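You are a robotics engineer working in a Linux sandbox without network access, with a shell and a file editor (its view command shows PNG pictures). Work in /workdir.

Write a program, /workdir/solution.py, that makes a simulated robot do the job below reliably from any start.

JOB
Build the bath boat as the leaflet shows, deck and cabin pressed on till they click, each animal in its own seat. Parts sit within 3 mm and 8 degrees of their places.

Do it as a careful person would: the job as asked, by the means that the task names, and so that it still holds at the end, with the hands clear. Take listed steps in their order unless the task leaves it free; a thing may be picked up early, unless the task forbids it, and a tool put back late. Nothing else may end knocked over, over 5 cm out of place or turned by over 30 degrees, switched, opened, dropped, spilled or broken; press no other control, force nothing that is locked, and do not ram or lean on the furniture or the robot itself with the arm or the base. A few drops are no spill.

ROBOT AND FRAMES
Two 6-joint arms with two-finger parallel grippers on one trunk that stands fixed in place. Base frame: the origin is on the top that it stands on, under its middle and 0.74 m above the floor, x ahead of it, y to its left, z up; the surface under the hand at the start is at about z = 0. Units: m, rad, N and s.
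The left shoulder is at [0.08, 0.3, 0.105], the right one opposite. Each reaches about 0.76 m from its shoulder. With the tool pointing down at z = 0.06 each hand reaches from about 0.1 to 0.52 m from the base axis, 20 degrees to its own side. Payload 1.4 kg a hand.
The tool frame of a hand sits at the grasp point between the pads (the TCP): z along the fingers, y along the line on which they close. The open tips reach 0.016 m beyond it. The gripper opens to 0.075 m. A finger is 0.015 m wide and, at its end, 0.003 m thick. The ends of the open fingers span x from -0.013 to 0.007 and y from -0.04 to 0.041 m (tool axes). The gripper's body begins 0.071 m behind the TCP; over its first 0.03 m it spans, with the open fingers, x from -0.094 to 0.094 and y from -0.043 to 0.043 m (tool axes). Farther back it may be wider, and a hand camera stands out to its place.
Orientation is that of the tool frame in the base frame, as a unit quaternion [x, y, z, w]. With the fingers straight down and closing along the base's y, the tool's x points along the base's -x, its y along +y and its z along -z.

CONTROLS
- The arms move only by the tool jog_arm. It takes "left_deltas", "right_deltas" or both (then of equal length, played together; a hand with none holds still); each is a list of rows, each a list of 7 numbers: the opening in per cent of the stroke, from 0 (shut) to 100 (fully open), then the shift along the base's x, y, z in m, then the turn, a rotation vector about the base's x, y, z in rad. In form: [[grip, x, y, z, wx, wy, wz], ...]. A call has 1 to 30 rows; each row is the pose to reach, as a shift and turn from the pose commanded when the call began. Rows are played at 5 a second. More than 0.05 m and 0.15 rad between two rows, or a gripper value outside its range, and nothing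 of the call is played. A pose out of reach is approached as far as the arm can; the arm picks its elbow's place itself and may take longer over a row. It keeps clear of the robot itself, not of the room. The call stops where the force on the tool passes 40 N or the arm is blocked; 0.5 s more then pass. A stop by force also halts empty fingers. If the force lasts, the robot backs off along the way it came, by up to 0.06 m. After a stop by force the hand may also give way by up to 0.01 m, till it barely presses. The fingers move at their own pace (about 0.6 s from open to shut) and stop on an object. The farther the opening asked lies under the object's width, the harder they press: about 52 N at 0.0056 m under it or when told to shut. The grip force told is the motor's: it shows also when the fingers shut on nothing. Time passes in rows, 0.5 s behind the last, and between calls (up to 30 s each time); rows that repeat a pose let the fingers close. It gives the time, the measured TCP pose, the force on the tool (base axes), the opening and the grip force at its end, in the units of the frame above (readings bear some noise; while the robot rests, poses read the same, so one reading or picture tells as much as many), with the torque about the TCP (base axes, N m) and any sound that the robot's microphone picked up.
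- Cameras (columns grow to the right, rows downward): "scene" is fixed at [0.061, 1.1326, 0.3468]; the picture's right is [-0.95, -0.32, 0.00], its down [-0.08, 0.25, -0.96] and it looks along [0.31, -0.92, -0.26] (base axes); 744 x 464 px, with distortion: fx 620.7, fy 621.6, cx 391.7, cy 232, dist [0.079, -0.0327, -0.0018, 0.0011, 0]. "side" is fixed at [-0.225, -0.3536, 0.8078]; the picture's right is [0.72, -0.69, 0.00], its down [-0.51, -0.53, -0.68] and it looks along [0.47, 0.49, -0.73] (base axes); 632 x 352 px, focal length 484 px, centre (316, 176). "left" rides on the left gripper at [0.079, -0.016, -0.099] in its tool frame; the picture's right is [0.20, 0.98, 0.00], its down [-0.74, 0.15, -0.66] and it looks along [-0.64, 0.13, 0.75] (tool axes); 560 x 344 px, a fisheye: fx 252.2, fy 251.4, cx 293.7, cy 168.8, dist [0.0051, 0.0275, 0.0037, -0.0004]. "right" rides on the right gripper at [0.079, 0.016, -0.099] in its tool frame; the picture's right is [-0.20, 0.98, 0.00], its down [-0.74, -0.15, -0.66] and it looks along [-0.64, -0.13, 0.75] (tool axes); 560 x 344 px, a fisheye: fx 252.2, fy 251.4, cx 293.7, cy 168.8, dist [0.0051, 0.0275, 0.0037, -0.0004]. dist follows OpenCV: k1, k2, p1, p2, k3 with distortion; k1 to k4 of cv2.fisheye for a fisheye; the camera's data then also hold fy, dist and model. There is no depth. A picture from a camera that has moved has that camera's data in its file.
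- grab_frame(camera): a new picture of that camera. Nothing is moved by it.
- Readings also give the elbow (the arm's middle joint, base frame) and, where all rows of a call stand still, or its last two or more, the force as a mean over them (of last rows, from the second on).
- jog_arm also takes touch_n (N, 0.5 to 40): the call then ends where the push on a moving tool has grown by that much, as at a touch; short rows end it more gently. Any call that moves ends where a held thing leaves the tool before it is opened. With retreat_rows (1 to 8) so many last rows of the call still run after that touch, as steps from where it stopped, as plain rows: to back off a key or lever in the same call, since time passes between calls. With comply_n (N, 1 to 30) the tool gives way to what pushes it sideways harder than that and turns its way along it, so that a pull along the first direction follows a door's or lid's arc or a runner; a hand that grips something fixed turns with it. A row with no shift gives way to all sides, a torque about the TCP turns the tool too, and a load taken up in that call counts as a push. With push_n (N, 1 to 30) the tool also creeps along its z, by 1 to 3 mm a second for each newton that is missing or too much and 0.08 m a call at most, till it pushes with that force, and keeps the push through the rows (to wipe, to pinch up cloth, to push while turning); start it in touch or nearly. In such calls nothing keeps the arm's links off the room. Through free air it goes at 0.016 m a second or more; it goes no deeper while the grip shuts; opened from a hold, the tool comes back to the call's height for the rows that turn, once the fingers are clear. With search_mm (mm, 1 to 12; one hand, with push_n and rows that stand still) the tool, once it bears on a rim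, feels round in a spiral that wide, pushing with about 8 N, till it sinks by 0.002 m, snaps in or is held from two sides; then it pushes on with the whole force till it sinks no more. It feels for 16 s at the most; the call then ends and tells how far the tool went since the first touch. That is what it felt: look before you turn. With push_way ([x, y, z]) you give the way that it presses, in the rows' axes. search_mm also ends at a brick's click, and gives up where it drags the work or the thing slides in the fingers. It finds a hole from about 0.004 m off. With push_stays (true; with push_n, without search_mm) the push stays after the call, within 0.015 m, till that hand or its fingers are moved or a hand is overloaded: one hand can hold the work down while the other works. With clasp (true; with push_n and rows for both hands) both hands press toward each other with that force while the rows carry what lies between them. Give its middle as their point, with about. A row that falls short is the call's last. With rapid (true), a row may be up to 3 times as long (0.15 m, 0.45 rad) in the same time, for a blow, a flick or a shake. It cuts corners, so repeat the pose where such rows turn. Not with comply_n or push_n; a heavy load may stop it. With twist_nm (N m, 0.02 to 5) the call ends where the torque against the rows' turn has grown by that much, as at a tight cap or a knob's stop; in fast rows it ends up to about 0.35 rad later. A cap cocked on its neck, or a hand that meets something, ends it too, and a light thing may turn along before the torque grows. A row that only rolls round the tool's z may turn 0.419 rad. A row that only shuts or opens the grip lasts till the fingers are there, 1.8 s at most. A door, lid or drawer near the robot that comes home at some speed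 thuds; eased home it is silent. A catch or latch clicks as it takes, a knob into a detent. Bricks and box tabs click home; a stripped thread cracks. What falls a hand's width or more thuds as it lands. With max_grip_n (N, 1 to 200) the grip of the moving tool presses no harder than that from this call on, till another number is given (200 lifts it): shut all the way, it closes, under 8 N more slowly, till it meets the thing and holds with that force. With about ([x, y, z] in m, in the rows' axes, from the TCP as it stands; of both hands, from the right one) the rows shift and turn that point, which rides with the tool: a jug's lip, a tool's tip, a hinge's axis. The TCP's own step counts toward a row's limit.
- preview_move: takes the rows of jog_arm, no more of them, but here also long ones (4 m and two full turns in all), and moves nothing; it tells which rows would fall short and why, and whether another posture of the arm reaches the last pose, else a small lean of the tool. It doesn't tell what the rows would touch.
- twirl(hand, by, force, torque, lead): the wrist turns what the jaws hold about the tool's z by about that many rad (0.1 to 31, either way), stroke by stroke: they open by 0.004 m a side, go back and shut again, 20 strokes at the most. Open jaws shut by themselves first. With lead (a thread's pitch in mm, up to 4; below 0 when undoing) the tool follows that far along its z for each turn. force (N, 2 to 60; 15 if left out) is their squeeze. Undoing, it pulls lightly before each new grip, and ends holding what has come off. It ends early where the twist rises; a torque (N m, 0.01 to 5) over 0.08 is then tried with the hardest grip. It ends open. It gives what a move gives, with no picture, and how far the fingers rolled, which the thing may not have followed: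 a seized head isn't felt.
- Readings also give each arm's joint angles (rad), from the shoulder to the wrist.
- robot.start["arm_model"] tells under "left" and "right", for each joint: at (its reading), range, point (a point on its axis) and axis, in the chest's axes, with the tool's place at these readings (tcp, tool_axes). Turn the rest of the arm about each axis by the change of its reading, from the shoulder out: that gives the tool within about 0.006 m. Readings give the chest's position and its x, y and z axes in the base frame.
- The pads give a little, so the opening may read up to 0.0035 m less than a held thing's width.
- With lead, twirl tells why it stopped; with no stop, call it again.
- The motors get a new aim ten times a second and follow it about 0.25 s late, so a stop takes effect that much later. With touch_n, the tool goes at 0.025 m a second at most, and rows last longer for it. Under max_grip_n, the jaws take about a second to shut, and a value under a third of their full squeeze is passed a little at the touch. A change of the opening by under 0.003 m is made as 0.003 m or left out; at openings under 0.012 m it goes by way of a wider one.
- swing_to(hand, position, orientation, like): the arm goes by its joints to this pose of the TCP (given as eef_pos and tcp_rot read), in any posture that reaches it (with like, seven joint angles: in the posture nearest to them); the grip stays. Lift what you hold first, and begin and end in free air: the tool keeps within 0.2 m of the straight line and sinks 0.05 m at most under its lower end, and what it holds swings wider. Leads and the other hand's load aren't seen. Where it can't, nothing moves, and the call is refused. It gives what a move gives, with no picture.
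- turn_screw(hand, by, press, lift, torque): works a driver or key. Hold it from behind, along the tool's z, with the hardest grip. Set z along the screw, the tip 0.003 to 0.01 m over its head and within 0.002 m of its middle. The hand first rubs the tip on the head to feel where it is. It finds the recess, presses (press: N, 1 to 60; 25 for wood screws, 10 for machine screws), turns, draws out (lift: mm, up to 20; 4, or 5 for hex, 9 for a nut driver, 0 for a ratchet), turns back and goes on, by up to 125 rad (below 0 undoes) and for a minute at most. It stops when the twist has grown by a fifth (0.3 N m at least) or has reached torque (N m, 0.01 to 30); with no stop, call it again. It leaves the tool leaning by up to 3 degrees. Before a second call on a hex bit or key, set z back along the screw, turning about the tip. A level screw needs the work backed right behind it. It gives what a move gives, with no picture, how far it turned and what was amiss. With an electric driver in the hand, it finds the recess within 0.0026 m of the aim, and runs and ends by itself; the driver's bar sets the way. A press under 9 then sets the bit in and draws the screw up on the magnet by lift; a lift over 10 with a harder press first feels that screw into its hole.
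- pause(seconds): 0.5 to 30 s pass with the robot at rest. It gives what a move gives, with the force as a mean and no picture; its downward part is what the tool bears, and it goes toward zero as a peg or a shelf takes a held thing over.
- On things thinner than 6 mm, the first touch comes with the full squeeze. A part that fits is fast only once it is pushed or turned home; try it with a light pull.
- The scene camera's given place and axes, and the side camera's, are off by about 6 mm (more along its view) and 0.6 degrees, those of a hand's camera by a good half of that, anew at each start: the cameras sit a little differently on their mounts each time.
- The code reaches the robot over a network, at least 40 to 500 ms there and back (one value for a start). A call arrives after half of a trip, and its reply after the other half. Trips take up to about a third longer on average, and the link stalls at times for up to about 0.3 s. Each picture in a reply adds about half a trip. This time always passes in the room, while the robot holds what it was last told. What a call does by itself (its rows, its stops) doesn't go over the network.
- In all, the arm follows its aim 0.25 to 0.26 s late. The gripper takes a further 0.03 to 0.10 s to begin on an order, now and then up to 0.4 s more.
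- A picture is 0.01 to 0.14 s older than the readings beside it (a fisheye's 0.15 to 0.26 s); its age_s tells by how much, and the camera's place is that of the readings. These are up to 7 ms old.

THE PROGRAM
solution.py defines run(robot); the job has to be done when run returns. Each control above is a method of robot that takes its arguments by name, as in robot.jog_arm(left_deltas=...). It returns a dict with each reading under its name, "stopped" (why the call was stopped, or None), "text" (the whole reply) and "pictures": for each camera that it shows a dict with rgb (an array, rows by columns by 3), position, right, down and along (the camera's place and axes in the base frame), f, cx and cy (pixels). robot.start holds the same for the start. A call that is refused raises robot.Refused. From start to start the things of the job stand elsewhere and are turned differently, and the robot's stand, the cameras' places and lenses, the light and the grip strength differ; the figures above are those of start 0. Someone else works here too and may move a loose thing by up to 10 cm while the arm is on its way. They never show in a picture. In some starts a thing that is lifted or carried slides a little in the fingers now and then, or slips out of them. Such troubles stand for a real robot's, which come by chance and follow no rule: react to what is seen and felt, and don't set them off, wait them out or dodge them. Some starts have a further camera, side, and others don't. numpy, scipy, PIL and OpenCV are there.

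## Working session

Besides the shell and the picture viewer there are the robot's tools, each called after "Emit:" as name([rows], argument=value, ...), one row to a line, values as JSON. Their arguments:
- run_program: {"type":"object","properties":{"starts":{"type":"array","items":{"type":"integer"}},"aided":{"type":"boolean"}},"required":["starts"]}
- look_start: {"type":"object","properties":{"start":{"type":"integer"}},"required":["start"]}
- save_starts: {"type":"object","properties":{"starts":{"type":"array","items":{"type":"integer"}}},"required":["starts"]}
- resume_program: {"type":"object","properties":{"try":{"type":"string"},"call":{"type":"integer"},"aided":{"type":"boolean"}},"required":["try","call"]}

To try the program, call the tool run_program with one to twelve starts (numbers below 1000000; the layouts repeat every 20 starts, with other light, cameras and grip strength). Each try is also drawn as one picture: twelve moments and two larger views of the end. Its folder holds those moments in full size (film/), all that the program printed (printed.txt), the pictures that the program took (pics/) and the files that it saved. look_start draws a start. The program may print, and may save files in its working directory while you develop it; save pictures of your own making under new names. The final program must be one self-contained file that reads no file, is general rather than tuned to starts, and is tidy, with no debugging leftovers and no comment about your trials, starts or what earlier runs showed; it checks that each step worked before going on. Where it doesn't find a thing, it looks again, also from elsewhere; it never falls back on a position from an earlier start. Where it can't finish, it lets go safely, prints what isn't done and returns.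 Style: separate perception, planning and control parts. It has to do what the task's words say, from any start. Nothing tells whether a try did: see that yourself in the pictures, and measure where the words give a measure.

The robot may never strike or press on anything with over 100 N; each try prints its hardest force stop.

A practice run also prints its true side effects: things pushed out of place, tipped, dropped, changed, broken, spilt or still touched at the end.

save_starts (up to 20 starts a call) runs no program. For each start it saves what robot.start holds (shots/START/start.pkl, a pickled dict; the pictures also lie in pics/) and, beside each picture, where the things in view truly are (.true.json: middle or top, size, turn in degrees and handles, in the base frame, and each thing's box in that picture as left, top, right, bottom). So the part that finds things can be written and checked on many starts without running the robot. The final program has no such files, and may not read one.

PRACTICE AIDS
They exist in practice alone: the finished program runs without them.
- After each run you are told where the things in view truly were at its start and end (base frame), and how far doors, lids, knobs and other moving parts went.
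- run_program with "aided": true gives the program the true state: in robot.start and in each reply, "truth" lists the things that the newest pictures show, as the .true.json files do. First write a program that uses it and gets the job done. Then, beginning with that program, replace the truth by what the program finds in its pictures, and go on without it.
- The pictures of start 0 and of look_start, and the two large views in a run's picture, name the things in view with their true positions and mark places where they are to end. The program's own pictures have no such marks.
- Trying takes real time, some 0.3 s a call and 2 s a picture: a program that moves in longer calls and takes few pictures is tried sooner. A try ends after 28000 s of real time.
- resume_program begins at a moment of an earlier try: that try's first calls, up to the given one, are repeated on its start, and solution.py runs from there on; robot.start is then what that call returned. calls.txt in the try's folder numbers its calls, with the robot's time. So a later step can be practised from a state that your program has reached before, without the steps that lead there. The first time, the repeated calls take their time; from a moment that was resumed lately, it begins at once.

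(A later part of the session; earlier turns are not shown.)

```bash
cd /workdir; cat src/42_grasps* src/44_hops*
```

```text
# ======================================================================================
# Planning: grasps
# ======================================================================================


@dataclasses.dataclass
class Pinch:
    """Two opposite faces of a part that the pads can hold. Lengths are in mm."""

    at: tuple  # the point between the pads
    width: float
    ways: tuple  # the headings (degrees) of the line along which the fingers may close
    depths: tuple  # how far the fingertips may go past that point, the best first
    cost: float = 0.0
    seats: bool = True  # whether it is fit to put the part into its seat


ACROSS, ALONG, ANY_WAY = (90, 270), (0, 180), tuple(range(0, 360, 15))
ANIMAL_PINCHES = [Pinch((0, 0, 15), 23.6, ANY_WAY, (5, 2)), Pinch((0, 0, 35.7), 24.1, ANY_WAY, (7,), 1.5)]
FUNNEL_PINCHES = [Pinch((0, 0, 29), 18.5, ANY_WAY, (10, 5)), Pinch((0, 0, 16), 17.5, ANY_WAY, (5,), 0.3)]
PINCHES = {
    "hull": [Pinch((9.1, 0, 8), 24.5, ACROSS, (2.5,)), Pinch((9.1, 0, 8), 50, ALONG, (2.5,), 0.3)],
    "ballast": [Pinch((0, 0, 11), 17, ACROSS, (3, 1), 0.1), Pinch((0, 0, 11), 43.2, ALONG, (3, 1), 0.4)],
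    "wheel": [Pinch((0, 0, 37), 42, ACROSS, (6, 3))]
    + [Pinch((0, s * 31, 22.5), 11.8, ALONG, (6,), 1.0) for s in BOTH],
    "deck": [Pinch((-22, 0, 15), 39.4, (90,), (4, 3)), Pinch((-22, 0, 15), 39.4, (270,), (4, 3), 1.5),
             Pinch((-38.2, 0, 15), 51.6, ALONG, (4, 3), 0.4)]
    + [Pinch((x, y, 13), 30.6, ANY_WAY, (2.5,), 1.2 + x / 50, False) for x, y in SEATS.values()],
    "hood": [Pinch((0, y, 9), 51.8, ALONG, (6, 3), abs(y) / 30) for y in (0, -20, 20, -35, 35)],
    "cabin": [Pinch((0, 0, 24), 47.8, ACROSS, (8, 3)), Pinch((0, 0, 24), 59.8, ALONG, (8, 3), 0.2)],
    "roof": [Pinch((x, 0, 8.7), 53.6, ACROSS, (5,), abs(x) / 20) for x in (0, -20, 20)]
    + [Pinch((0, y, 8.7), 67.8, ALONG, (5,), 0.6 + abs(y) / 20) for y in (0, -15, 15)]
    + [Pinch((s * 22.1, 0, 18), 9.6, ANY_WAY, (5, 2), 1.5) for s in BOTH],
    "aft funnel": FUNNEL_PINCHES,
    "fore funnel": FUNNEL_PINCHES,
    "mast": [Pinch((0, 0, 8), 17.6, ANY_WAY, (4,)), Pinch((0, 0, 43), 6.8, ANY_WAY, (6,), 0.2),
             Pinch((0, 0, 28), 6.8, ANY_WAY, (6,), 0.2)],
    "lifebuoy": [Pinch((0, 0, 5), 31.6, ANY_WAY, (3, 1.5, 0))],
    "lion": ANIMAL_PINCHES,
    "giraffe": ANIMAL_PINCHES[:1] + [Pinch((0, 0, 57.6), 24.1, ANY_WAY, (7,), 1.5)],
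    "fox": ANIMAL_PINCHES,
}
SLEWS = {"mast": (-14, 0, 14)}  # a flag needs room on both sides: a touch would turn its mast
LEANS = [*range(-180, 180, 10), -65, -55, -45, 45, 55]  # degrees about the line of closing
PICK_SLACK, RELEASE_SLACK = 0.011, 0.005  # how much wider than a part the fingers open


def in_fingers_way(points, width):
    """Which points, in the tool's frame, the fingers would sweep over as they close to `width`."""
    x, y, z = np.moveaxis(points / MM, -1, 0)
    levels, *columns = np.transpose(FINGER_SECTIONS)
    front, back, inner, outer, _ = (np.interp(z, levels, column) for column in columns)
    aside, margin = np.abs(y) - width / MM / 2, np.clip(0.2 * (levels[-1] - z) - 1, 0, 4)
    return ((z < levels[-1]) & (x > back - margin) & (x < front + margin)
            & (aside > inner + 2) & (aside < outer + PICK_SLACK / MM / 2 + margin))


class Grasps:
    """All the ways to hold a part: tool poses in its frame, with their widths and costs.

    Grasps that the part's symmetry makes alike share a family. A grasp's depth is how far the
    fingers reach past the part's near end.
    """

    def __init__(self, design):
        self.pinches = PINCHES[design.name]
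        tools, widths, costs, kinds = [], [], [], []
        for number, pinch in enumerate(self.pinches):
            period = 360 if any(pinch.at[:2]) else 360 // (design.turns or 360)
            for way, lean, depth in itertools.product(pinch.ways, LEANS, pinch.depths):
                turn = rot_z((way - 90) * DEG) @ rot_y(lean * DEG) @ DOWN
                lowest = min(turn[2, 2] * depth - 6 * abs(turn[2, 0]), -depth)
                at = (pinch.at - UP * (lowest + depth)) * MM
                tools.append(pose(turn, at) @ shift(z=depth * MM - FINGER_TIP))
                widths.append(pinch.width * MM)
                costs.append(pinch.cost + 0.06 * (pinch.depths[0] - depth))
                kinds.append((number, lean, depth, way % period))
        tools, widths = np.array(tools), np.array(widths)
        slews = np.array(SLEWS.get(design.name, [0])) * DEG
        skin = carry(pose(rot_z(slews)), probes_on(design.mesh, 2.5, 0)[:, :3]).reshape(-1, 3)
        fitting = design.mesh.distance(carry(tools, PALM_PROBES[:, :3])).min(1) > 0
        for k in np.flatnonzero(fitting):
            fitting[k] = not in_fingers_way(carry(invert(tools[k]), skin), widths[k]).any()
        self.tools, self.widths, self.costs = tools[fitting], widths[fitting], np.array(costs)[fitting]
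        self.kinds = np.array(kinds)[fitting]
        self.families = np.unique(self.kinds, axis=0, return_inverse=True)[1].ravel()
        points = carry(invert(self.tools), load_probes(design.mesh)[:, :3])
        ahead = (np.abs(points[..., 0] + 0.005) < 0.03) & (np.abs(points[..., 1]) < self.widths[:, None] / 2 + 0.02)
        self.depths = FINGER_TIP - np.where(ahead, points[..., 2], 0.01).min(1)

    def clear_table(self, frame):
        """Which grasps keep the hand above the table while the part has this pose."""
        tools, probes = frame @ self.tools, np.r_[finger_probes(self.widths.min()), PALM_PROBES, camera_probes(0)]
        return np.min(tools[:, 2, :3] @ probes[:, :3].T - probes[:, 3], 1) + tools[:, 2, 3] > TIGHT

    def shared(self, costs):
        """For each grasp, the least cost in its family."""
        least = np.full(self.families.max() + 1, np.inf)
        np.minimum.at(least, self.families, costs)
        return least[self.families]

    def pinch_of(self, index):
        return self.pinches[int(self.kinds[index, 0])]

    def gaps_from(self, tool):
        """How unlike a tool pose each grasp is; a centimetre counts as much as 0.2 rad."""
        return norm(difference(self.tools, tool) * [20, 20, 20, 1, 1, 1])


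grasps_of = functools.cache(Grasps)
# ======================================================================================
# Planning: how a part gets to its seat
# ======================================================================================

LIFT = 0.012  # how far a part is raised from the table, or stays above its entry, in transit
STANDOFF = 0.012  # how far from a part the fingertips wait
HOP_COST = 2.0


def seat_of(world, part):
    return world.parts[part.design.base].frame @ shift(*np.array(part.design.seat) * MM)


def seat_error(world, part):
    """The step from a part's seat to the part, in the seat's axes, its symmetry allowed for."""
    local, turns = invert(seat_of(world, part)) @ part.frame, part.design.turns
    yaw = wrap(heading(local) * turns) / turns if turns else 0
    return difference(local, pose(rot_z(heading(local) - yaw)))


def sits_well(world, part):
    """Whether a part is at its seat, as far as it can be told."""
    error = seat_error(world, part)
    doubt = np.diag(world.belief.doubt(part.jacobian_against(part.parent)))
    return (norm(error[:3]) < 2.2 * MM + math.sqrt(doubt[:3].max()) / 2
            and norm(error[3:]) < 5 * DEG + math.sqrt(doubt[3:].max()))


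def raised(frames, height):
    return shift(z=height) @ frames


def backed(tools, distance):
    return pose(tools[..., :3, :3], tools[..., :3, 3] - tools[..., :3, 2] * np.asarray(distance)[..., None])


def strain(joints, balks=()):
    """How awkward postures are, the more so near one that an arm balked at; infinite out of bounds."""
    room = np.minimum(joints - SAFE_LOW, SAFE_HIGH - joints)
    cost = np.sum(np.maximum(1 - room / [0.3, 0.3, 0.35, 0.1, 0.4, 0.3], 0) ** 2, -1)
    cost += 0.05 * joints[..., 5] ** 2 + 0.3 * (joints[..., 4] - np.pi / 2) ** 2
    cost += sum(4 * np.exp(-(norm((joints - balk) * JOINT_PACE) / 0.08) ** 2) for balk in balks)
    return np.where(np.all(room > 0, -1), cost, np.inf)


class Station:
    """A place where a part is picked up or put down, and what each grasp would cost there.

    It may also be a stack of places at which the part lies in the same way.
    """

    def __init__(self, world, part, frame, lift=LIFT, slack=PICK_SLACK, care=1.0):
        self.world, self.part, self.frame = world, part, frame
        self.lift, self.slack, self.care = lift, slack, care
        self.grasps = grasps_of(part.design)
        self.usable = self.grasps.clear_table(frame.reshape(-1, 4, 4)[0])
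        self.gone, self.added = [part], []  # things to think away, and bodies to think there

    def postures(self, arm, chosen):
        """The joints at the grasp, at the lift and at the standoff."""
        tools = self.frame[..., None, :, :] @ self.grasps.tools[chosen]
        standoffs = self.grasps.depths[chosen] + 2 * STANDOFF
        return arm.joints_for(np.array([tools, raised(tools, self.lift), backed(tools, standoffs)]))

    def reach_costs(self, arm, chosen):
        upward = (self.frame[..., None, 2:3, :3] @ self.grasps.tools[chosen, :3, 2:3])[..., 0, 0]
        costs = strain(self.postures(arm, chosen), arm.balks).max(0) + 2.5 * self.care * (1 + upward)
        return np.where(self.usable[chosen], costs, np.inf)

    def costs(self, arm, chosen=None):
        """The cost of every grasp, or of the chosen ones, with all that stands around."""
        costs = np.full(len(self.grasps.tools), np.inf)
        chosen = np.flatnonzero(self.usable) if chosen is None else chosen
        costs[chosen] = self.reach_costs(arm, chosen)
        for width in np.unique(self.grasps.widths[np.isfinite(costs)]):
            same = np.flatnonzero(np.isfinite(costs) & (self.grasps.widths == width))
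            shut, wide = (self._room(arm, min(width + slack, STROKE)) for slack in (-1 * MM, self.slack))
            grasp, lift, standoff = self.postures(arm, same)
            gaps = np.ones(len(same))
            for room, postures in ((wide, grasp), (shut, grasp), (wide, standoff), (shut, lift)):
                left = gaps > TIGHT
                gaps[left] = np.minimum(gaps[left], room.clearance(postures[left]))
            costs[same] += np.where(gaps > TIGHT, 3 * np.maximum(1 - gaps / AMPLE, 0) ** 2, np.inf)
        return costs

    def least_cost(self):
        return min(np.min(self.costs(arm) + self.grasps.costs) for arm in self.world.arms.values())

    def _room(self, arm, width):
        room = Room(self.world, arm, width, without=[*self.gone, *self.world.arms.values()])
        room.bodies += self.added
        return room


def seat_station(world, part):
    station = Station(world, part, seat_of(world, part), part.design.entry * MM + 2 * LIFT, RELEASE_SLACK,
                      care=6.0 if part.design.clicks else 2.0)
    station.usable &= [station.grasps.pinch_of(k).seats for k in range(len(station.usable))]
    return station


@dataclasses.dataclass
class Hop:
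    """One pick and place. The two grasps differ by a turn of the part that changes nothing."""

    part: Thing
    arm: ArmModel
    pick: int
    place: int
    site: np.ndarray  # where the part is put on the table, or None for its seat
    cost: float


def cheapest(hops):
    return min((hop for hop in hops if hop is not None and np.isfinite(hop.cost)), key=lambda hop: hop.cost, default=None)


def best_hop(part, arm, pick_costs, place_costs, site=None):
    grasps = grasps_of(part.design)
    totals = pick_costs + grasps.shared(place_costs) + grasps.costs
    pick = np.argmin(totals)
    place = np.argmin(np.where(grasps.families == grasps.families[pick], place_costs, np.inf))
    return Hop(part, arm, pick, place, site, totals[pick])


def free_sites(world, part, rest, spacing=0.025):
    """Poses on the table, lying as in `rest`, that leave room around a part, and how cramped each is."""
    x, y = np.meshgrid(np.arange(-0.1, 0.7, spacing), np.arange(-0.7, 0.7, spacing))
    spots = np.c_[x.ravel(), y.ravel(), np.zeros(x.size)]
    spots = spots[world.table.surely_inside(spots, world.things) > 0.01]
    turns = np.arange(0, 360 // (part.design.turns or 360) if rest[2, 2] > 0.97 else 360, 15) * DEG
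    sites = pose(rot_z(turns), spots[:, None]).reshape(-1, 4, 4) @ rest
    probes = load_probes(part.mesh)[:, :3]
    outline = probes[np.unique((carry(rest, probes)[:, :2] / 0.016).round() + 0.0, axis=0, return_index=True)[1]]
    points = carry(sites, outline)[..., :2]
    gaps = world.table.surely_inside(points, world.things).min(1) + 0.055
    room = np.full(len(sites), 0.07)
    bodies = [(thing.mesh, thing.frame, thing.root.name in ("hull", "leaflet"))
              for thing in world.things if thing.root is not part]
    bodies += [(LINKS[0], arm.links[0], False) for arm in world.arms.values()] + [(POST, np.eye(4), True)]
    for tall in (False, True):
        taken = np.concatenate([carry(frame, load_probes(mesh)[:, :3]) for mesh, frame, kind in bodies if kind == tall])
        left = gaps > 0.022
        apart = cKDTree(taken[taken[:, 2] < 0.15, :2]).query(points[left], distance_upper_bound=0.12)[0].min(1)
        gaps[left], room[left] = np.minimum(gaps[left], apart), np.minimum(room[left], apart / (1 + 0.6 * tall))
    return sites[gaps > 0.022], 3 * (1 - room[gaps > 0.022] / 0.07) ** 2


def kindred(grasps, costs, most=30):
    """The grasps of the families that cost least, and of a sample of the others."""
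    order = np.argsort(costs + grasps.costs)[:np.isfinite(costs).sum()]
    families = list(dict.fromkeys(grasps.families[order]))
    families = families[:most // 2] + families[most // 2::max(2 * len(families) // most, 1)]
    return np.flatnonzero(np.isin(grasps.families, families))


def pick_costs(world, part):
    """For each arm, what each grasp costs as the part stands; in a hand, only its grasp counts."""
    if not part.held:
        return {arm: Station(world, part, part.frame).costs(arm) + part.dislike for arm in world.arms.values()}
    gaps = grasps_of(part.design).gaps_from(invert(part.local))
    return {arm: np.where((gaps == gaps.min()) & (arm is part.parent), 0, np.inf) for arm in world.arms.values()}


def plan_hop(world, part):
    """The next hop on the cheapest way to a part's seat, straight or by way of the table."""
    grasps, arms = grasps_of(part.design), world.arms.values()
    picks = pick_costs(world, part)
    seats = {arm: seat_station(world, part).costs(arm) + part.dislike for arm in arms}
    straight = cheapest(best_hop(part, arm, picks[arm], seats[arm]) for arm in arms)
    picking, seating = (min(np.min(costs[arm] + grasps.costs) for arm in arms) for costs in (picks, seats))
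    if straight and straight.cost <= picking + seating + HOP_COST or picking + seating == np.inf:
        return straight
    roundabout = np.where(grasps.clear_table(np.eye(4)), seating + 3 * HOP_COST, np.inf)
    onward = {arm: np.minimum(seats[arm], roundabout) for arm in arms}
    rests = [np.eye(4)] + [part.rest] * bool(part.rest[2, 2] < 0.97)
    return cheapest([straight] + [hop_to_table(world, part, rest, picks, onward) for rest in rests])


def hop_to_table(world, part, rest, picks, onward):
    """The best hop to a site, given what each arm's grasps cost before it and after it."""
    sites, crowding = free_sites(world, part, rest)
    if len(sites) == 0:
        return None
    stations = Station(world, part, sites)
    grasps, barred = stations.grasps, stations.grasps.shared(np.where(stations.usable, 0, np.inf))
    ends = [{arm: (costs, kindred(grasps, costs + barred)) for arm, costs in end.items()} for end in (picks, onward)]
    hopes, best = HOP_COST + crowding + sum(hopes_at(stations, end) for end in ends), None
    for _ in range(30):
        k = np.argmin(hopes)
        if hopes[k] >= (best.cost - 0.3 if best else np.inf):
            break
        station = Station(world, part, sites[k])
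        there, further = (cheapest(best_hop(part, arm, costs, station.costs(arm, chosen), sites[k])
                                   for arm, (costs, chosen) in end.items()) for end in ends)
        if there and further:
            there.cost += further.cost + HOP_COST + crowding[k]
            best = cheapest([best, there])
        hopes += np.exp(-norm(difference(sites, sites[k]) * [30, 30, 30, 2, 2, 2]))
        hopes[k] = np.inf
    return best


def hopes_at(stations, end):
    """For a stack of sites, the least that a hop between each and one end can cost."""
    grasps, hopes = stations.grasps, np.full(len(stations.frame), np.inf)
    for arm, (costs, chosen) in end.items():
        for family in np.unique(grasps.families[chosen]):
            members = np.flatnonzero(grasps.families == family)
            usable = members[stations.usable[members]]
            here = stations.reach_costs(arm, usable).min(1, initial=np.inf)
            hopes = np.minimum(hopes, here + np.min(costs[members] + grasps.costs[members]))
    return hopes


def plan_clearing(world, part):
    """A hop that takes a part to where there is room for it."""
    anyhow = dict.fromkeys(world.arms.values(), np.zeros(len(grasps_of(part.design).tools)))
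    return hop_to_table(world, part, part.rest, pick_costs(world, part), anyhow)


def boxed_in(world, part):
    """Whether the growing boat will make a loose part much harder to pick up than it is now."""
    hull, earlier = world.parts["hull"], STEPS[1:STEPS.index(part.design)]
    if hull.mesh.distance(carry(invert(hull.frame), part.frame[:3, 3])) > 0.1:
        return False
    later = Station(world, part, part.frame)
    later.gone += [world.parts[design.name] for design in earlier]
    later.added += [(design.mesh, hull.frame @ nominal_frame(design), 0) for design in earlier]
    return later.least_cost() > Station(world, part, part.frame).least_cost() + HOP_COST


def hindrances(world, part):
    """The loose parts near a part or its seat, the nearest first."""
    places = np.array([part.frame[:3, 3], seat_of(world, part)[:3, 3]])
    gaps = {other: other.mesh.distance(carry(invert(other.frame), places)).min()
            for other in world.parts.values() if other.loose and other.design.base and other is not part}
    return sorted((other for other in gaps if gaps[other] < 0.1), key=gaps.get)


def nominal_frame(design):
    """Where a part belongs, in the hull's frame."""
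    if design.base is None:
        return np.eye(4)
    base = next(other for other in STEPS if other.name == design.base)
    return nominal_frame(base) @ shift(*np.array(design.seat) * MM)


def build_costs(world, berths):
    """Roughly what it would cost to build the boat, for each of a stack of hull poses."""
    total = np.zeros(len(berths))
    towers = [(POST, np.eye(4))] + [(SHOULDER_SPACE, arm.links[0]) for arm in world.arms.values()]
    towers += [(LEAFLET.mesh, world.leaflet.frame)] * world.leaflet.found
    for part in world.parts.values():
        if part.loose and part.design.base:
            grasps, seats = grasps_of(part.design), berths @ nominal_frame(part.design)
            pinch, lean, depth, way = grasps.kinds.T
            plain = np.flatnonzero((grasps.costs < 0.45) & np.isin(lean, (-30, 0, 30)) & (way % 45 == 0)
                                   & (depth == [grasps.pinches[int(k)].depths[0] for k in pinch]))
            picks = {arm: np.full(len(grasps.costs), np.inf) for arm in world.arms.values()}
            for arm, costs in picks.items():
                costs[plain] = Station(world, part, part.frame).reach_costs(arm, plain)
            station = Station(world, part, seats, care=6.0 if part.design.clicks else 2.0)
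            straight = hopes_at(station, {arm: (costs, plain) for arm, costs in picks.items()})
            seating = hopes_at(station, {arm: (np.zeros(len(costs)), plain) for arm, costs in picks.items()})
            picking = min(3, *(costs.min() for costs in picks.values()))
            total += np.minimum(np.minimum(straight, picking + HOP_COST + seating), 15)
            apart = world.parts["hull"].mesh.distance(carry(invert(berths), part.frame[None, :3, 3]))[:, 0]
            total += HOP_COST * np.clip(2 - (apart - part.mesh.radius / 2) / 0.03, 0, 1)
            for mesh, frame in towers:
                total += 40 * (0.14 - gaps_to(mesh, frame, seats[:, None, :3, 3] + 0.06 * UP, 0, 0.14))
    return total


def plan_berth(world, hull):
    """A hop that takes the hull to where the boat is clearly easier to build, or None."""
    grasps, picks = grasps_of(hull.design), pick_costs(world, hull)
    sites, crowding = free_sites(world, hull, np.eye(4))
    if len(sites) == 0:
        return None
    end = {arm: (costs, kindred(grasps, costs)) for arm, costs in picks.items()}
    moving = hopes_at(Station(world, hull, sites), end) + crowding
    fair = RANDOM.permutation(np.flatnonzero(np.isfinite(moving)))[:900]
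    totals = build_costs(world, np.r_[hull.frame[None], sites[fair]])
    staying, totals = np.inf if hull.held else totals[0], totals[1:] + moving[fair]
    note("berth", round(staying, 1), len(fair), np.sort(totals)[:3].round(1))
    for k in fair[np.argsort(totals)[:min(20, np.sum(totals < staying - 2 * HOP_COST))]]:
        station = Station(world, hull, sites[k])
        hop = cheapest(best_hop(hull, arm, costs, station.costs(arm, chosen), sites[k]) for arm, (costs, chosen) in end.items())
        if hop:
            return hop
    return None
```

```bash
cd /workdir; cat src/46_scout* src/50_driver*
```

```text
# ======================================================================================
# Planning: where to look and where to wait
# ======================================================================================

SAFE_HEIGHT = 0.1  # a hand above this clears every loose part, known or not


def random_postures(count, low, high):
    """Joints with the bearing, shoulder, elbow, outward lean, side lean and roll within bounds."""
    joints = RANDOM.uniform(low, high, (count, 6))
    joints[:, 3] = np.pi - joints[:, 1] - joints[:, 2] - joints[:, 3]
    joints[:, 4] += np.pi / 2
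    return joints[np.isfinite(strain(joints))]


def in_the_clear(world, room, joints):
    """Whether postures are fit to stay in: high enough, over the table and away from all things."""
    over_table = world.table.inside(room.arm.links_at(joints)[:, 6, :3, 3]) > 0
    return (room.heights(joints) > SAFE_HEIGHT) & over_table & (room.clearance(joints) > 0.02)


def waiting_postures(world, arm, other_links):
    """Folded postures that suit the other arm's next posture, those that leave most room first."""
    room = Room.as_it_is(world, arm)
    joints = np.r_[random_postures(400, (-2.0, -0.6, 1.7, 0, -0.1, -0.3), (2.0, -0.2, 2.3, 0.5, 0.1, 0.3)),
                   random_postures(200, (-2.3, -0.2, 1.0, 0, -0.1, -0.3), (0.5, 0.5, 2.0, 0.5, 0.1, 0.3))]
    joints = joints[in_the_clear(world, room, joints)]
    room.avoid(other_links)
    places = arm.links_at(joints)[:, 3:, :3, 3]
    inward = np.max(-arm.sign * places[..., 1], 1) + 0.15 * np.max(places[..., 0], 1)
    return joints[np.argsort(inward + 0.1 * norm((joints - arm.joints) * JOINT_PACE) - 100 * room.clearance(joints).clip(max=0.02))]


class Scout:
    """Keeps track of the ground that is still to be looked over, and chooses viewpoints."""

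    def __init__(self, world):
        self.world = world
        x, y = np.meshgrid(np.arange(-0.24, 0.85, 0.03), np.arange(-1.05, 1.06, 0.03))
        spots = np.c_[x.ravel(), y.ravel(), np.full(x.size, 0.015)]
        self.spots = spots[in_work_zone(spots)]
        self.need = np.ones(len(self.spots))
        self.eyes = []  # whence the pictures were taken

    def renew(self, around=None):
        """Make all ground worth another look, most of all around a point."""
        self.need = np.ones(len(self.spots))
        if around is not None:
            self.need += 12 * np.exp(-norm((self.spots - around)[:, :2]) / 0.08)

    def take_in(self, look):
        self.eyes.append(look.view.pose[:3, 3])
        sharpness = self._sharpness(look.view, carry(invert(look.view.pose), self.spots))
        if self.world.missing:
            shown = Backdrop(look.view, self.world.bodies()).shows(self.spots)
            self.need *= 1 - 0.75 * sharpness * np.where(shown, 1, 0.3)

    @staticmethod
    def _sharpness(view, points):
        """How well points in a camera's frame would show, from 0 to 1."""
        scale = view.focal[0] / np.maximum(norm(points), 0.01) * MM
        return view.shows(view.project(points), 25) * (points[..., 2] > 0) * np.clip(2 * scale - 0.7, 0, 1)

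    def next_views(self):
        """Views of the ground that most needs it, and of the unsure sightings of missing parts."""
        world = self.world
        likely = (world.table.inside(self.spots) > -0.06) & (world.before_wall(self.spots) > 0)
        wanted = [world.whole_mesh(part) for part in world.missing]
        guesses = [guess.frame[:3, 3] for guess in world.guesses if guess.mesh in wanted]
        return self.views_of(np.concatenate([self.spots[likely], np.reshape(guesses, (-1, 3))]),
                             np.r_[self.need[likely], np.full(len(guesses), 25)])

    def views_of(self, points, weights, arms=None):
        """Arms with postures from which weighted points show well, each with its worth, best first."""
        views = []
        for arm in arms or [arm for arm in self.world.arms.values() if arm.held is None]:
            camera = self.world.cameras[arm.side]
            joints = random_postures(1500, (-2.4, -0.5, 0.7, -0.2, -0.5, -1.8), (2.4, 0.9, 2.2, 0.8, 0.5, 1.8))
            tools = arm.links_at(joints)[:, 6]
            level = np.abs(tools[:, 2, 3] - SAFE_HEIGHT - 0.08) < 0.06
            joints, eyes = joints[level], tools[level] @ camera.local
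            seen, novelty = carry(invert(eyes), points), norm(eyes[:, None, :3, 3] - self.eyes[-4:]).min(1)
            fingers = Backdrop(camera.view, [(gripper_mesh(STROKE), camera.view.pose @ invert(camera.local))])
            worth = (self._sharpness(camera.view, seen) * fingers.locate(seen)[2]) @ weights
            worth *= np.minimum(novelty / 0.1, 1) / (1 + 0.6 * norm((joints - arm.joints) * JOINT_PACE))
            best = np.argsort(-worth)[:60]
            best = best[in_the_clear(self.world, Room.as_it_is(self.world, arm), joints[best])]
            views += [(worth[k], arm, joints[k]) for k in best]
        return sorted(views, key=lambda view: -view[0])
# ======================================================================================
# Control: the motors
# ======================================================================================


class Setback(Exception):
    """Something didn't go as planned; the step is taken up again from what is then seen."""

    def __init__(self, reason, gravity=1):
        super().__init__(reason)
        self.gravity = gravity


MISHAPS = (Setback, ValueError, IndexError, RuntimeError)  # with what a poor picture can lead to


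class Driver:
    """Moves the arms through joint readings, commanding each joint ahead by its friction."""

    FRICTION = np.array([5.4, 7.6, 11.5, 1, 3.5, 9.3]) / 1000  # how far a joint trails its command
    LOAD_FRICTION = np.array([0, 1.36, 0, 6.5, 6.2, 0]) / 1000  # and how much more for each N m on it
    SAG = np.array([0, -2, -1.7, -8.5, 7.5, 0]) / 1000  # how far it trails whichever way it runs
    STIFFNESS = np.array([80, 80, 80, 10, 10, 10])  # N m / rad
    RUN_UP = np.array([9, 20, 18, 18, 12, 9]) / 1000  # how far a joint must run to stop as expected

    def __init__(self, robot, world):
        self.robot, self.world = robot, world
        self.commands = {side: arm.joints for side, arm in world.arms.items()}
        self.grips = dict.fromkeys(SIDES, 100.0)
        self.ways = {side: np.zeros(6) for side in SIDES}  # the way in which each joint is driven
        self.runs = {side: np.ones(6) for side in SIDES}  # the same in the last approach
        self.sags = dict.fromkeys(SIDES, self.SAG)  # as learnt in this posture
        self.practice = dict.fromkeys(SIDES, 0)  # from how many approaches
        self.reply, self.heard = robot.start, ""

    def friction(self, arm):
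        return self.FRICTION + self.LOAD_FRICTION * np.abs(arm.torques)

    def lead(self, arm, ways):
        """How far ahead of its goal each joint is commanded when it runs a given way."""
        return self.sags[arm.side] + ways * self.friction(arm)

    def look(self, camera):
        return self.world.observe(camera, self.robot.grab_frame(camera=camera)["pictures"][camera])

    def push_on(self, arm):
        """The force with which a resting tool presses down."""
        return self.reply.get(arm.side + "_mean force", self.reply[arm.side + "_wrist_force"])[2]

    def send(self, arm, commands):
        """Play joint commands; a stop before their end is a setback."""
        if np.isnan(commands).any():
            raise Setback("a pose is out of reach")
        rows = [self.commands[arm.side]]
        for command in commands:
            rows += list(self._steps(arm.sign, rows[-1], command))
        for begin in range(1, len(rows), 20):
            tools = ideal_tool(arm.sign, np.array(rows[begin - 1:begin + 20]))
            deltas = np.c_[np.full(len(tools) - 1, self.grips[arm.side]), difference(tools[1:], tools[0])]
            try:
                self.reply = self.robot.jog_arm(**{arm.side + "_deltas": deltas.tolist()})
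            except self.robot.Refused as refusal:
                raise Setback(f"a move of the {arm.side} arm was refused") from refusal
            self.heard += str(self.reply.get("heard", ""))
            self.commands[arm.side] = rows[begin + len(deltas) - 1]
            self._take_reply(arm)

    def _take_reply(self, arm):
        """Keep track of what the arms are commanded to, also where a move didn't run to its end."""
        joints, asked = World.joints_in(self.reply, arm.side), self.commands[arm.side]
        if self.reply["stopped"]:
            self.commands = {side: World.joints_in(self.reply, side) for side in SIDES}
        elif "out of reach" in self.reply["text"]:
            self.commands[arm.side] = np.clip(asked, joints + self.lead(arm, -1), joints + self.lead(arm, 1))
        self.world.read(self.reply, self.commands)
        if arm.held and arm.width < arm.grip - 3 * MM:
            raise Setback(f"the {arm.held.name} has slipped out")
        if self.reply["stopped"]:
            raise Setback(f"the {arm.side} arm was stopped")
        if np.abs(asked - self.commands[arm.side]).max() > 0.02:
            arm.balks.append(joints)
            raise Setback(f"the {arm.side} arm fell short", 0.5)

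    @staticmethod
    def _steps(sign, start, end):
        for count in itertools.count(2):
            rows = np.linspace(start, end, count)
            tools = ideal_tool(sign, rows)
            steps = difference(tools[1:], tools[:-1])
            if norm(steps[:, :3]).max() < 0.042 and norm(steps[:, 3:]).max() < 0.125:
                return rows[1:]

    def follow(self, arm, rows):
        """Move through rows of readings."""
        ways, commands = self.ways[arm.side], []
        for step, row in zip(np.diff(rows, axis=0, prepend=arm.joints[None]), rows):
            ways[:] = np.where(np.abs(step) > 1e-4, np.sign(step), ways)
            commands.append(row + self.lead(arm, ways))
        self.send(arm, commands + commands[-1:])

    def travel(self, arm, goal, floor):
        """Go to a posture round all that is in the way. Tells whether there was a way."""
        room = Room.as_it_is(self.world, arm)
        for margin in (0.02, 0.012, 0.006, 0.003) if np.isfinite(goal).all() else ():
            route = room.route(arm.joints, goal, floor * margin / 0.02, margin)
            if route is not None:
                self.sags[arm.side], self.practice[arm.side] = self.SAG, 0
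                self.follow(arm, np.concatenate([np.linspace(a, b, int(norm((b - a) * JOINT_PACE) / 0.04) + 2)[1:]
                                                 for a, b in zip(route, route[1:])]))
                return True
        return False

    @staticmethod
    def line(arm, start, end, shares, ways):
        """The readings that take the tool along a straight line."""
        step = difference(end, start)
        return np.array([arm.fine_joints_for(nudge(start, share * step), ways) for share in shares])

    def glide(self, arm, end):
        """Move the tool in a straight line from where it is."""
        count = int(norm(end[:3, 3] - arm.frame[:3, 3]) / 0.007) + 2
        shares = np.r_[0, 0.02, np.linspace(0, 1, count)[1:]]
        rows = self.line(arm, arm.frame, end, shares, arm.drive)
        self.follow(arm, (rows - np.outer(1 - shares, rows[0] - arm.joints))[1:])

    def approach(self, arm, start, end, straight=0.0, learn=True):
        """Ease from `start` to `end`, each joint running one way, and learn from where it stops.

        Joints that have little to do take a run-up, which is over `straight` before the end.
        """
        side, length = arm.side, norm(end[:3, 3] - start[:3, 3])
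        rates = (arm.joints_for(end) - arm.joints_for(start)) / length
        self.runs[side] = ways = np.where(np.abs(rates) > 0.15, np.sign(rates), self.runs[side])
        times = np.linspace(0, 1, int(length / 0.007) + 7)
        shares = times ** 2 * (3 - 2 * times)
        rows = self.line(arm, start, end, shares, ways)
        run_up = np.maximum(self.RUN_UP - ways * (rows[-1] - rows[0]), 0)
        rows -= np.outer(np.maximum(1 - shares / (1 - straight / length), 0), ways * run_up)
        rows = ways * np.minimum.accumulate((ways * rows)[::-1])[::-1]
        count = int(norm(start[:3, 3] - arm.frame[:3, 3]) / 0.008) + 1
        back = self.line(arm, arm.frame, start, np.arange(1, count) / count, -ways).reshape(-1, 6)
        self.ways[side] = ways.copy()
        self.send(arm, [*(back + self.lead(arm, -ways * (np.abs(rates) > 0.15))),
                        *(rows[0] + self.lead(arm, share * ways) for share in (-1, -1, 0.5)),
                        *(np.r_[rows[1:], rows[-1:]] + self.lead(arm, ways))])
        if learn:
            self.practice[side] += 1
            overrun = np.clip(arm.joints - rows[-1], -0.02, 0.02)
            note("overrun", (overrun * 1000).round(), ways, show6(joint_twists(arm.sign, arm.links) @ overrun))
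            chance = np.clip(overrun, -0.006, 0.006) * min(1 - 1 / (1 + self.practice[side]), 0.65)
            self.sags[side] = self.sags[side] - overrun + chance

    def carry_on(self, arm, start, end):
        """Go on along the line of the last approach, into touch or not."""
        ways = self.runs[arm.side]
        count = int(norm(end[:3, 3] - start[:3, 3]) / 0.002) + 2
        rows = self.line(arm, start, end, np.r_[np.linspace(0, 1, count)[1:], 1, 1], ways)
        self.send(arm, rows + self.lead(arm, ways))

    def press(self, arm, point, force):
        """Bear straight down through a point, commanding each joint ahead by its share of the load."""
        load = -force * UP
        torques = np.r_[load, np.cross(point - arm.links[6, :3, 3], load)] @ joint_twists(arm.sign, arm.links)
        bend = torques / self.STIFFNESS
        goal = arm.joints + bend + self.lead(arm, np.clip(bend / self.friction(arm), -1, 1))
        self.send(arm, [*np.linspace(self.commands[arm.side], goal, 4)[1:], goal, goal])

    def relax(self, arm):
        """Stop pressing, and stay."""
        self.ways[arm.side] = np.zeros(6)
        self.send(arm, np.linspace(self.commands[arm.side], arm.joints + self.lead(arm, 0), 3)[1:])

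    def set_fingers(self, arm, width):
        self.grips[arm.side] = float(np.clip(100 * width / STROKE, 0, 100))
        self.send(arm, [self.commands[arm.side]])
```

```bash
cd /workdir; cat src/52_skills* src/60_job*
```

```text
# ======================================================================================
# Control: looking, picking and placing
# ======================================================================================


class Worker:
    """The skills of the two hands, each checked by their cameras."""

    def __init__(self, robot):
        self.world = World(robot.start)
        self.driver, self.scout = Driver(robot, self.world), Scout(self.world)
        for name, picture in sorted(robot.start["pictures"].items(), key=lambda item: item[0] in SIDES):
            self.scout.take_in(self.world.observe(name, picture))

    def look(self, arm):
        look = self.driver.look(arm.side)
        self.scout.take_in(look)
        return look

    def sight(self, arm, thing, surely=False):
        """Look, and tell whether some of a thing is seen. That it is gone is a setback."""
        seen = any(other.root is thing.root for other in self.look(arm).fits)
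        if not thing.root.found or surely and not seen:
            self.scout.renew(thing.frame[:3, 3])
            raise Setback(f"the {thing.name} isn't seen where it was")
        return seen

    def visit(self, views):
        """Take a picture from the best of the views that can be got to."""
        for _, arm, joints in views[:6]:
            if self.driver.travel(arm, joints, SAFE_HEIGHT):
                return self.look(arm)
        return None

    def survey(self, wanted, most=30):
        """Look over the table until the wanted parts are found or nothing is left to see."""
        for _ in range(most):
            if all(part.found for part in wanted):
                return
            views = self.scout.next_views()
            if not views or views[0][0] < 4 or self.visit(views) is None:
                return

    def examine(self, parts):
        """Take a picture of some parts from a new side."""
        points = np.array([carry(part.frame, part.mesh.middle) for part in parts])
        return self.visit(self.scout.views_of(points, np.ones(len(points))))

    def park(self, arm, other_links):
        """Fold an arm where it leaves room for the other one."""
        for joints in waiting_postures(self.world, arm, other_links)[:40:5]:
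            if self.driver.travel(arm, joints, SAFE_HEIGHT):
                return

    def make_way(self, arm, other_links):
        room = Room(self.world, arm, arm.width, without=self.world.things)
        room.avoid(other_links)
        if np.min(arm.sign * arm.links[3:, 1, 3]) < 0.2 or room.clearance(arm.joints[None])[0] < 0.02:
            self.park(arm, other_links)

    def reach(self, arm, tool, floor):
        goal = arm.joints_for(tool)
        if np.isnan(goal).any():
            raise Setback("a pose is out of reach")
        self.make_way(self.world.other(arm), arm.links_at(goal))
        if not self.driver.travel(arm, goal, floor):
            raise Setback(f"the {arm.side} arm finds no way")

    def withdraw(self, arm):
        """Get some room: lift a load straight up, or draw empty fingers back."""
        way = UP if arm.held else -arm.frame[:3, 2]
        distance = Room.as_it_is(self.world, arm).way_out(arm.frame, way, LIFT)
        if distance > 0:
            self.driver.glide(arm, shift(*way * distance) @ arm.frame)

    def pick(self, hop):
        part, arm, driver, grasps = hop.part, hop.arm, self.driver, grasps_of(hop.part.design)
        depth, width, planned = grasps.depths[hop.pick], grasps.widths[hop.pick], part.frame

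        def tool(back=0.0):
            return backed(part.frame @ grasps.tools[hop.pick], back)

        driver.set_fingers(arm, width + PICK_SLACK)
        self.reach(arm, tool(depth + 2 * STANDOFF), TALLEST_PART + 0.01)
        self.sight(arm, part)
        for back in (depth + STANDOFF, 0, 0, 0):
            moved = difference(part.frame, planned)
            if norm(moved[:3]) > 0.02 or norm(moved[3:]) > 0.35:
                raise Setback(f"the {part.name} lies otherwise than planned for")
            driver.approach(arm, tool(max(back, depth) + STANDOFF), tool(back), max(depth + 3 * MM - back, 0))
            self.sight(arm, part, surely=back > 0)
            error = np.abs(difference(tool(), arm.frame).reshape(2, 3) @ arm.frame[:3, :3])
            note("pick error", show6(error.ravel()))
            if np.all(error < [(2 * MM, 2.5 * MM, 1.7 * MM), (3 * DEG,) * 3]):
                break
        if norm(error[0]) > 4 * MM:
            raise Setback(f"the fingers don't get to the {part.name}")
        driver.set_fingers(arm, 0)
        note("width", arm.width, width)
        if not -4.5 * MM < arm.width - width < 2 * MM:
            part.loosen(part.play(5, 10))
            driver.set_fingers(arm, width + PICK_SLACK)
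            raise Setback(f"the fingers missed the {part.name}")
        self.world.table.known = np.r_[self.world.table.known, part.footprint]
        self._take_hold(arm, part, grasps.pinch_of(hop.pick), grasps.tools[hop.pick])
        self.withdraw(arm)
        self.look(arm)
        note("in hand", show6(difference(invert(part.local), grasps.tools[hop.pick])))

    @staticmethod
    def _take_hold(arm, part, pinch, grasp):
        """Let a part ride on a hand whose pads have centred it and squared its faces."""
        point, closing = carry(part.frame, np.array(pinch.at) * MM), arm.frame[:3, 1]
        about_point = lever(arm.frame[:3, :3], part.frame[:3, 3] - point)
        part.loosen(about_point @ spread((0.4, 3, 0.3), (1.5, 0.7, 3)) @ about_point.T)
        part.taken_from = part.frame
        part.hand_to(arm, 0)
        part.touched, arm.held, arm.grip = False, part, arm.width
        skew = np.cross(part.frame[:3, :3] @ grasp[:3, 1], closing)
        axes = [unit(np.cross(part.frame[:3, 2], closing))] + [part.frame[:3, 2]] * (pinch.ways != ANY_WAY)
        part.constrain(arm, np.array([np.r_[closing, np.cross(point - part.frame[:3, 3], closing)]]
                                     + [np.r_[0, 0, 0, axis] for axis in axes]),
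                       np.r_[closing @ (arm.frame[:3, 3] - point), np.array(axes) @ skew],
                       [0.3 * MM] + [1.2 * DEG] * len(axes))

    def let_go(self, arm, parent):
        """Open as widely as there is room, and draw back."""
        part, arm.held = arm.held, None
        part.hand_to(parent, spread((0.6, 0.6, 1.2), 1.5))
        for slack in (PICK_SLACK, 0.008, RELEASE_SLACK):
            width = np.clip(arm.grip + slack + 1 * MM, 0.013, STROKE)
            if Room(self.world, arm, width, without=[part]).clearance(arm.joints[None])[0] > 2.5 * MM:
                break
        self.driver.set_fingers(arm, width)
        self.withdraw(arm)

    def put_down(self, hop):
        part, arm, driver, grasps = hop.part, hop.arm, self.driver, grasps_of(hop.part.design)
        site = hop.site @ grasps.tools[hop.place] @ invert(grasps.tools[hop.pick])

        def tool(height):
            return raised(site, height) @ invert(part.local)

        self.reach(arm, tool(2 * LIFT), 0)
        self.look(arm)
        driver.approach(arm, tool(2 * LIFT), tool(LIFT))
        driver.approach(arm, tool(LIFT), tool(0), learn=False)
        for height in np.array([-2.5, -5, -7.5, -10]) * MM:
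            driver.carry_on(arm, tool(height + 2.5 * MM), tool(height))
            note("put", show6(difference(part.frame, site)), driver.push_on(arm))
            if part.frame[2, 3] - site[2, 3] > height + 1.5 * MM:
                break
        else:
            raise Setback(f"nothing bears the {part.name}")
        self.let_go(arm, None)
        if part.upright:
            part.lay(1, 2)
        else:
            part.loosen(spread(2, 4))
        self.sight(arm, part)


class Seating:
    """Gets a held part into its seat: lines it up by sight, and tries again where it meets a rim."""

    TRIES = 10

    def __init__(self, worker, hop):
        part = hop.part
        self.worker, self.world, self.driver = worker, worker.world, worker.driver
        self.part, self.arm, self.entry = part, hop.arm, part.design.entry * MM
        self.base = self.world.parts[part.design.base]
        self.boat, tools = self.base.root, grasps_of(part.design).tools
        self.turn = tools[hop.place] @ invert(tools[hop.pick])
        self.aside = np.zeros(2)  # a deliberate offset, to feel for the way in
        self.clear = self.entry + max(Room.as_it_is(self.world, self.arm).way_out(self.tool(self.entry), UP, 6 * MM), 6 * MM)

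    def tool(self, height):
        """The tool pose at which the part is that high over its seat."""
        return seat_of(self.world, self.part) @ shift(*self.aside, height) @ self.turn @ invert(self.part.local)

    def offset(self):
        return difference(invert(seat_of(self.world, self.part)) @ self.part.frame, shift(*self.aside) @ self.turn)

    def carry_out(self):
        worker, arm, planned = self.worker, self.arm, self.boat.frame
        self._find_boat()
        if norm(difference(self.boat.frame, planned) * [1, 1, 1, 0.1, 0.1, 0.1]) > 0.02:
            raise Setback("the boat has moved")
        self.driver.approach(arm, self.tool(self.clear + LIFT), self.tool(self.clear))
        for attempt in range(self.TRIES):
            self.aside = max(attempt - 2, 0) ** 0.5 * 0.6 * MM * rot_z(2.4 * attempt)[:2, 0]
            self._line_up()
            if self._enter() and self._go_home():
                return self._leave()
            worker.withdraw(arm)
            self.boat.lay(0.5, 0.5)
            if attempt % 4 == 1:
                worker.examine([self.part])
        raise Setback(f"the {self.part.name} doesn't go in")

    def _find_boat(self):
        """Come over the seat with the boat seen anew, from the side if the load hides it."""
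        over = self.tool(self.clear + LIFT)
        self.worker.reach(self.arm, over, 0)
        if self.worker.sight(self.arm, self.boat):
            return
        for side in BOTH:
            joints = self.arm.joints_for(shift(*self.boat.frame[:3, :3] @ (0, 0.05 * side, 0.02)) @ over)
            if self.driver.travel(self.arm, joints, 0) and self.worker.sight(self.arm, self.boat):
                return self.worker.reach(self.arm, self.tool(self.clear + LIFT), 0)
        self.worker.sight(self.arm, self.boat, surely=True)

    def _approach(self, height, learn):
        self.driver.approach(self.arm, self.tool(self.clear + LIFT), self.tool(height), self.clear - height, learn)

    def _line_up(self):
        self.worker.sight(self.arm, self.boat)
        for _ in range(4):
            self._approach(self.entry + 3 * MM, learn=True)
            self.worker.sight(self.arm, self.boat)
            note("hover", show6(self.offset() - np.eye(6)[2] * self.entry), show6(np.sqrt(np.diag(self.world.belief.doubt(self.part.jacobian_against(self.base))))))
            if norm(self.offset()[:2]) < 0.9 * MM and norm(self.offset()[3:]) < 1.2 * DEG:
                return

    def _enter(self):
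        """Lower the part a little way in, and tell whether it went."""
        self.boat.touched, self.driver.heard = True, ""
        self._approach(self.entry - 1 * MM, learn=False)
        self.driver.carry_on(self.arm, self.tool(self.entry - 1 * MM), self.tool(self.entry - 5 * MM))
        self.worker.sight(self.arm, self.boat)
        note("enter", show6(self.offset() - np.eye(6)[2] * self.entry), self.driver.push_on(self.arm))
        sunk = self.entry - self.offset()[2]
        return sunk > (1.3 if self.entry < 6 * MM else 2.2) * MM and norm(self.offset()[:2]) < 4 * MM

    def _go_home(self):
        """Lower the part to its seat; press one that has a catch until it is heard to click."""
        self.driver.carry_on(self.arm, self.tool(self.entry - 5 * MM), self.tool(-2 * MM))
        note("home", show6(self.offset()), self.driver.push_on(self.arm), self.driver.heard)
        if not self.part.design.clicks:
            return True
        for force in (8, 13, 18, 23, 28, 32):
            self.driver.press(self.arm, carry(self.arm.frame, (0, 0, FINGER_TIP - 2 * MM)), force)
            note("press", force, show6(self.offset()), self.driver.reply[self.arm.side + "_mean force"], self.driver.reply[self.arm.side + "_wrist_torque"], self.driver.heard)
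            if any(sound in self.driver.heard for sound in ("snap", "click")):
                return True
        self.driver.relax(self.arm)
        return False

    def _leave(self):
        self.driver.relax(self.arm)
        if self.part.design.turns != ROUND:
            self.part.rename_turn(invert(self.turn))
        self.worker.let_go(self.arm, self.base)
        self.boat.lay(0.7, 0.5)
# ======================================================================================
# The job
# ======================================================================================


class Builder:
    """Goes through the leaflet's steps, and takes up again whatever goes wrong."""

    PATIENCE = 12  # how many setbacks one step may have

    def __init__(self, robot):
        self.worker = Worker(robot)
        self.world, self.driver = self.worker.world, self.worker.driver
        self.hull = self.world.parts["hull"]
        self.done, self.cleared = set(), set()
        self.setbacks = dict.fromkeys(self.world.parts.values(), 0)
        self.hop = None

    @property
    def undone(self):
        return [part for part in self.world.parts.values() if part not in self.done]

    def build(self):
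        while self.undone and self.setbacks[self.undone[0]] < self.PATIENCE:
            part, self.hop = self.undone[0], None
            try:
                self._advance(part)
                self._inspect()
            except MISHAPS as mishap:
                print(f"At the {part.name}: {mishap}.")
                note("mishap", "" if isinstance(mishap, Setback) else __import__("traceback").format_exc())
                self.setbacks[part] += getattr(mishap, "gravity", 1)
                self._recover()
        for arm in self.world.arms.values():
            self._wind_up(arm)

    def _advance(self, part):
        """Make one hop that serves a step."""
        if part is self.hull:
            self.worker.survey(self.world.parts.values())
        self._find([self.hull] + [part] * (not part.seated))
        if part.seated:
            return self._verify(part)
        self.hop = hop = self._choose(part)
        note("==", part.name, hop and hop.part.name, hop and hop_text(self.world, hop.part, hop))
        if hop is None and part is self.hull and not part.held:
            return self.done.add(part)
        if hop is None:
            self.worker.examine([part])
            raise Setback("no grasp is in reach", 3)
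        if not hop.part.held:
            self.worker.pick(hop)
        if hop.site is None:
            Seating(self.worker, hop).carry_out()
            return self._verify(part, self.worker.look(hop.arm))
        self.worker.put_down(hop)
        self.setbacks[part] += 0.5
        if part is self.hull:
            self.done.add(part)
        elif hop.part is not part:
            self.cleared.add(hop.part)

    def _choose(self, part):
        """The hop for a step: with its own part, or with one that is, or will be, in the way."""
        world = self.world
        if part is self.hull:
            return plan_berth(world, part)
        others = [other for other in self.undone if other is not part]
        for other in others:
            if other.held:
                return plan_clearing(world, other)
        if part.held:
            return plan_hop(world, part)
        movable = [other for other in others if other.loose and other not in self.cleared]
        hops = itertools.chain((plan_clearing(world, other) for other in movable if boxed_in(world, other)),
                               (plan_hop(world, part) for _ in [0]),
                               (plan_clearing(world, other) for other in hindrances(world, part) if other in movable))
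        return next(filter(None, hops), None)

    def _find(self, parts):
        for _ in range(2):
            self.worker.survey(parts)
            lost = [part for part in parts if not part.found]
            if not lost:
                return
            for part in lost:
                part.may_lie = True
            self.worker.scout.renew()
        raise Setback(f"the {lost[0].name} isn't to be seen", 6)

    def _verify(self, part, look=None):
        """See that a part that has been let go sits as it should; a figure, from two sides."""
        figure = part.design.figure
        for attempt in range(4):
            seen = look is not None and part in look.fits
            note("seated", seen, show6(seat_error(self.world, part)))
            if seen and sits_well(self.world, part) and attempt >= figure:
                axes = lever(seat_of(self.world, part)[:3, :3].T, np.zeros(3))[:5]
                part.constrain(part.parent, axes, -seat_error(self.world, part)[:5], [0.7 * MM] * 3 + [0.7 * DEG] * 2)
                return self.done.add(part)
            if attempt < 3:
                part.loosen(spread(0.5, (1, 1, 4)) if seen and attempt < figure else spread(1.5, 3))
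                look = self.worker.examine([part])
        self._undo(part, seen)
        raise Setback(f"the {part.name} doesn't sit right", 0)

    def _inspect(self):
        """Look again at parts that pictures have spoken against, and at all of them in the end."""
        suspects = [part for part in self.world.parts.values() if part in self.done and part.seated
                    and part.parent is not self.hull and not part.design.clicks
                    and (part.denials > 1 or not self.undone)]
        for part in suspects:
            part.loosen(spread(1, 2))
            part.denials = min(part.denials, 1)
        for _ in range(3 * bool(suspects)):
            self.worker.examine(suspects)
        for part in suspects:
            note("inspect", part.name, part.denials, show6(seat_error(self.world, part)))
            if part in self.done and (part.denials > 2 or not sits_well(self.world, part)):
                print(f"The {part.name} has left its seat.")
                self._undo(part, seen=part.denials <= 2)

    def _undo(self, part, seen):
        """Take a part, and all on it, for loose again."""
        for other in self.world.parts.values():
            if other.parent is part:
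                self._undo(other, seen)
        self.done.discard(part)
        self.setbacks[part] += 2
        part.hand_to(None, 0)
        if not seen:
            part.lose()
            self.worker.scout.renew(part.frame[:3, 3])

    def _recover(self):
        """Bring the hands into the open, with what they still hold."""
        if self.hop is not None:
            grasps = grasps_of(self.hop.part.design)
            self.hop.part.dislike += 0.4 * np.exp(-grasps.gaps_from(grasps.tools[self.hop.pick]) / 0.4)
        for arm in self.world.arms.values():
            with contextlib.suppress(*MISHAPS):
                self.driver.relax(arm)
            if arm.held and arm.width < arm.grip - 3 * MM:
                arm.held.lose()
                arm.held = None
                self.worker.scout.renew(arm.frame[:3, 3])
            with contextlib.suppress(*MISHAPS):
                self.worker.withdraw(arm)
        if self.hull.touched:
            self.hull.lay(2, 2)

    def _wind_up(self, arm):
        """Put down what a hand still holds, at worst where it came from, and take the hand away."""
        for attempt in range(3):
            try:
                if part := arm.held:
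                    hop = plan_clearing(self.world, part) if attempt < 2 else None
                    self.worker.put_down(hop or Hop(part, arm, 0, 0, part.taken_from, 0))
                return self.worker.park(arm, self.world.other(arm).links)
            except MISHAPS:
                self._recover()


def run(robot):
    builder = Builder(robot)
    builder.build()
    print("Not done: " + ", ".join(part.name for part in builder.undone) if builder.undone else "The boat is built.")
```

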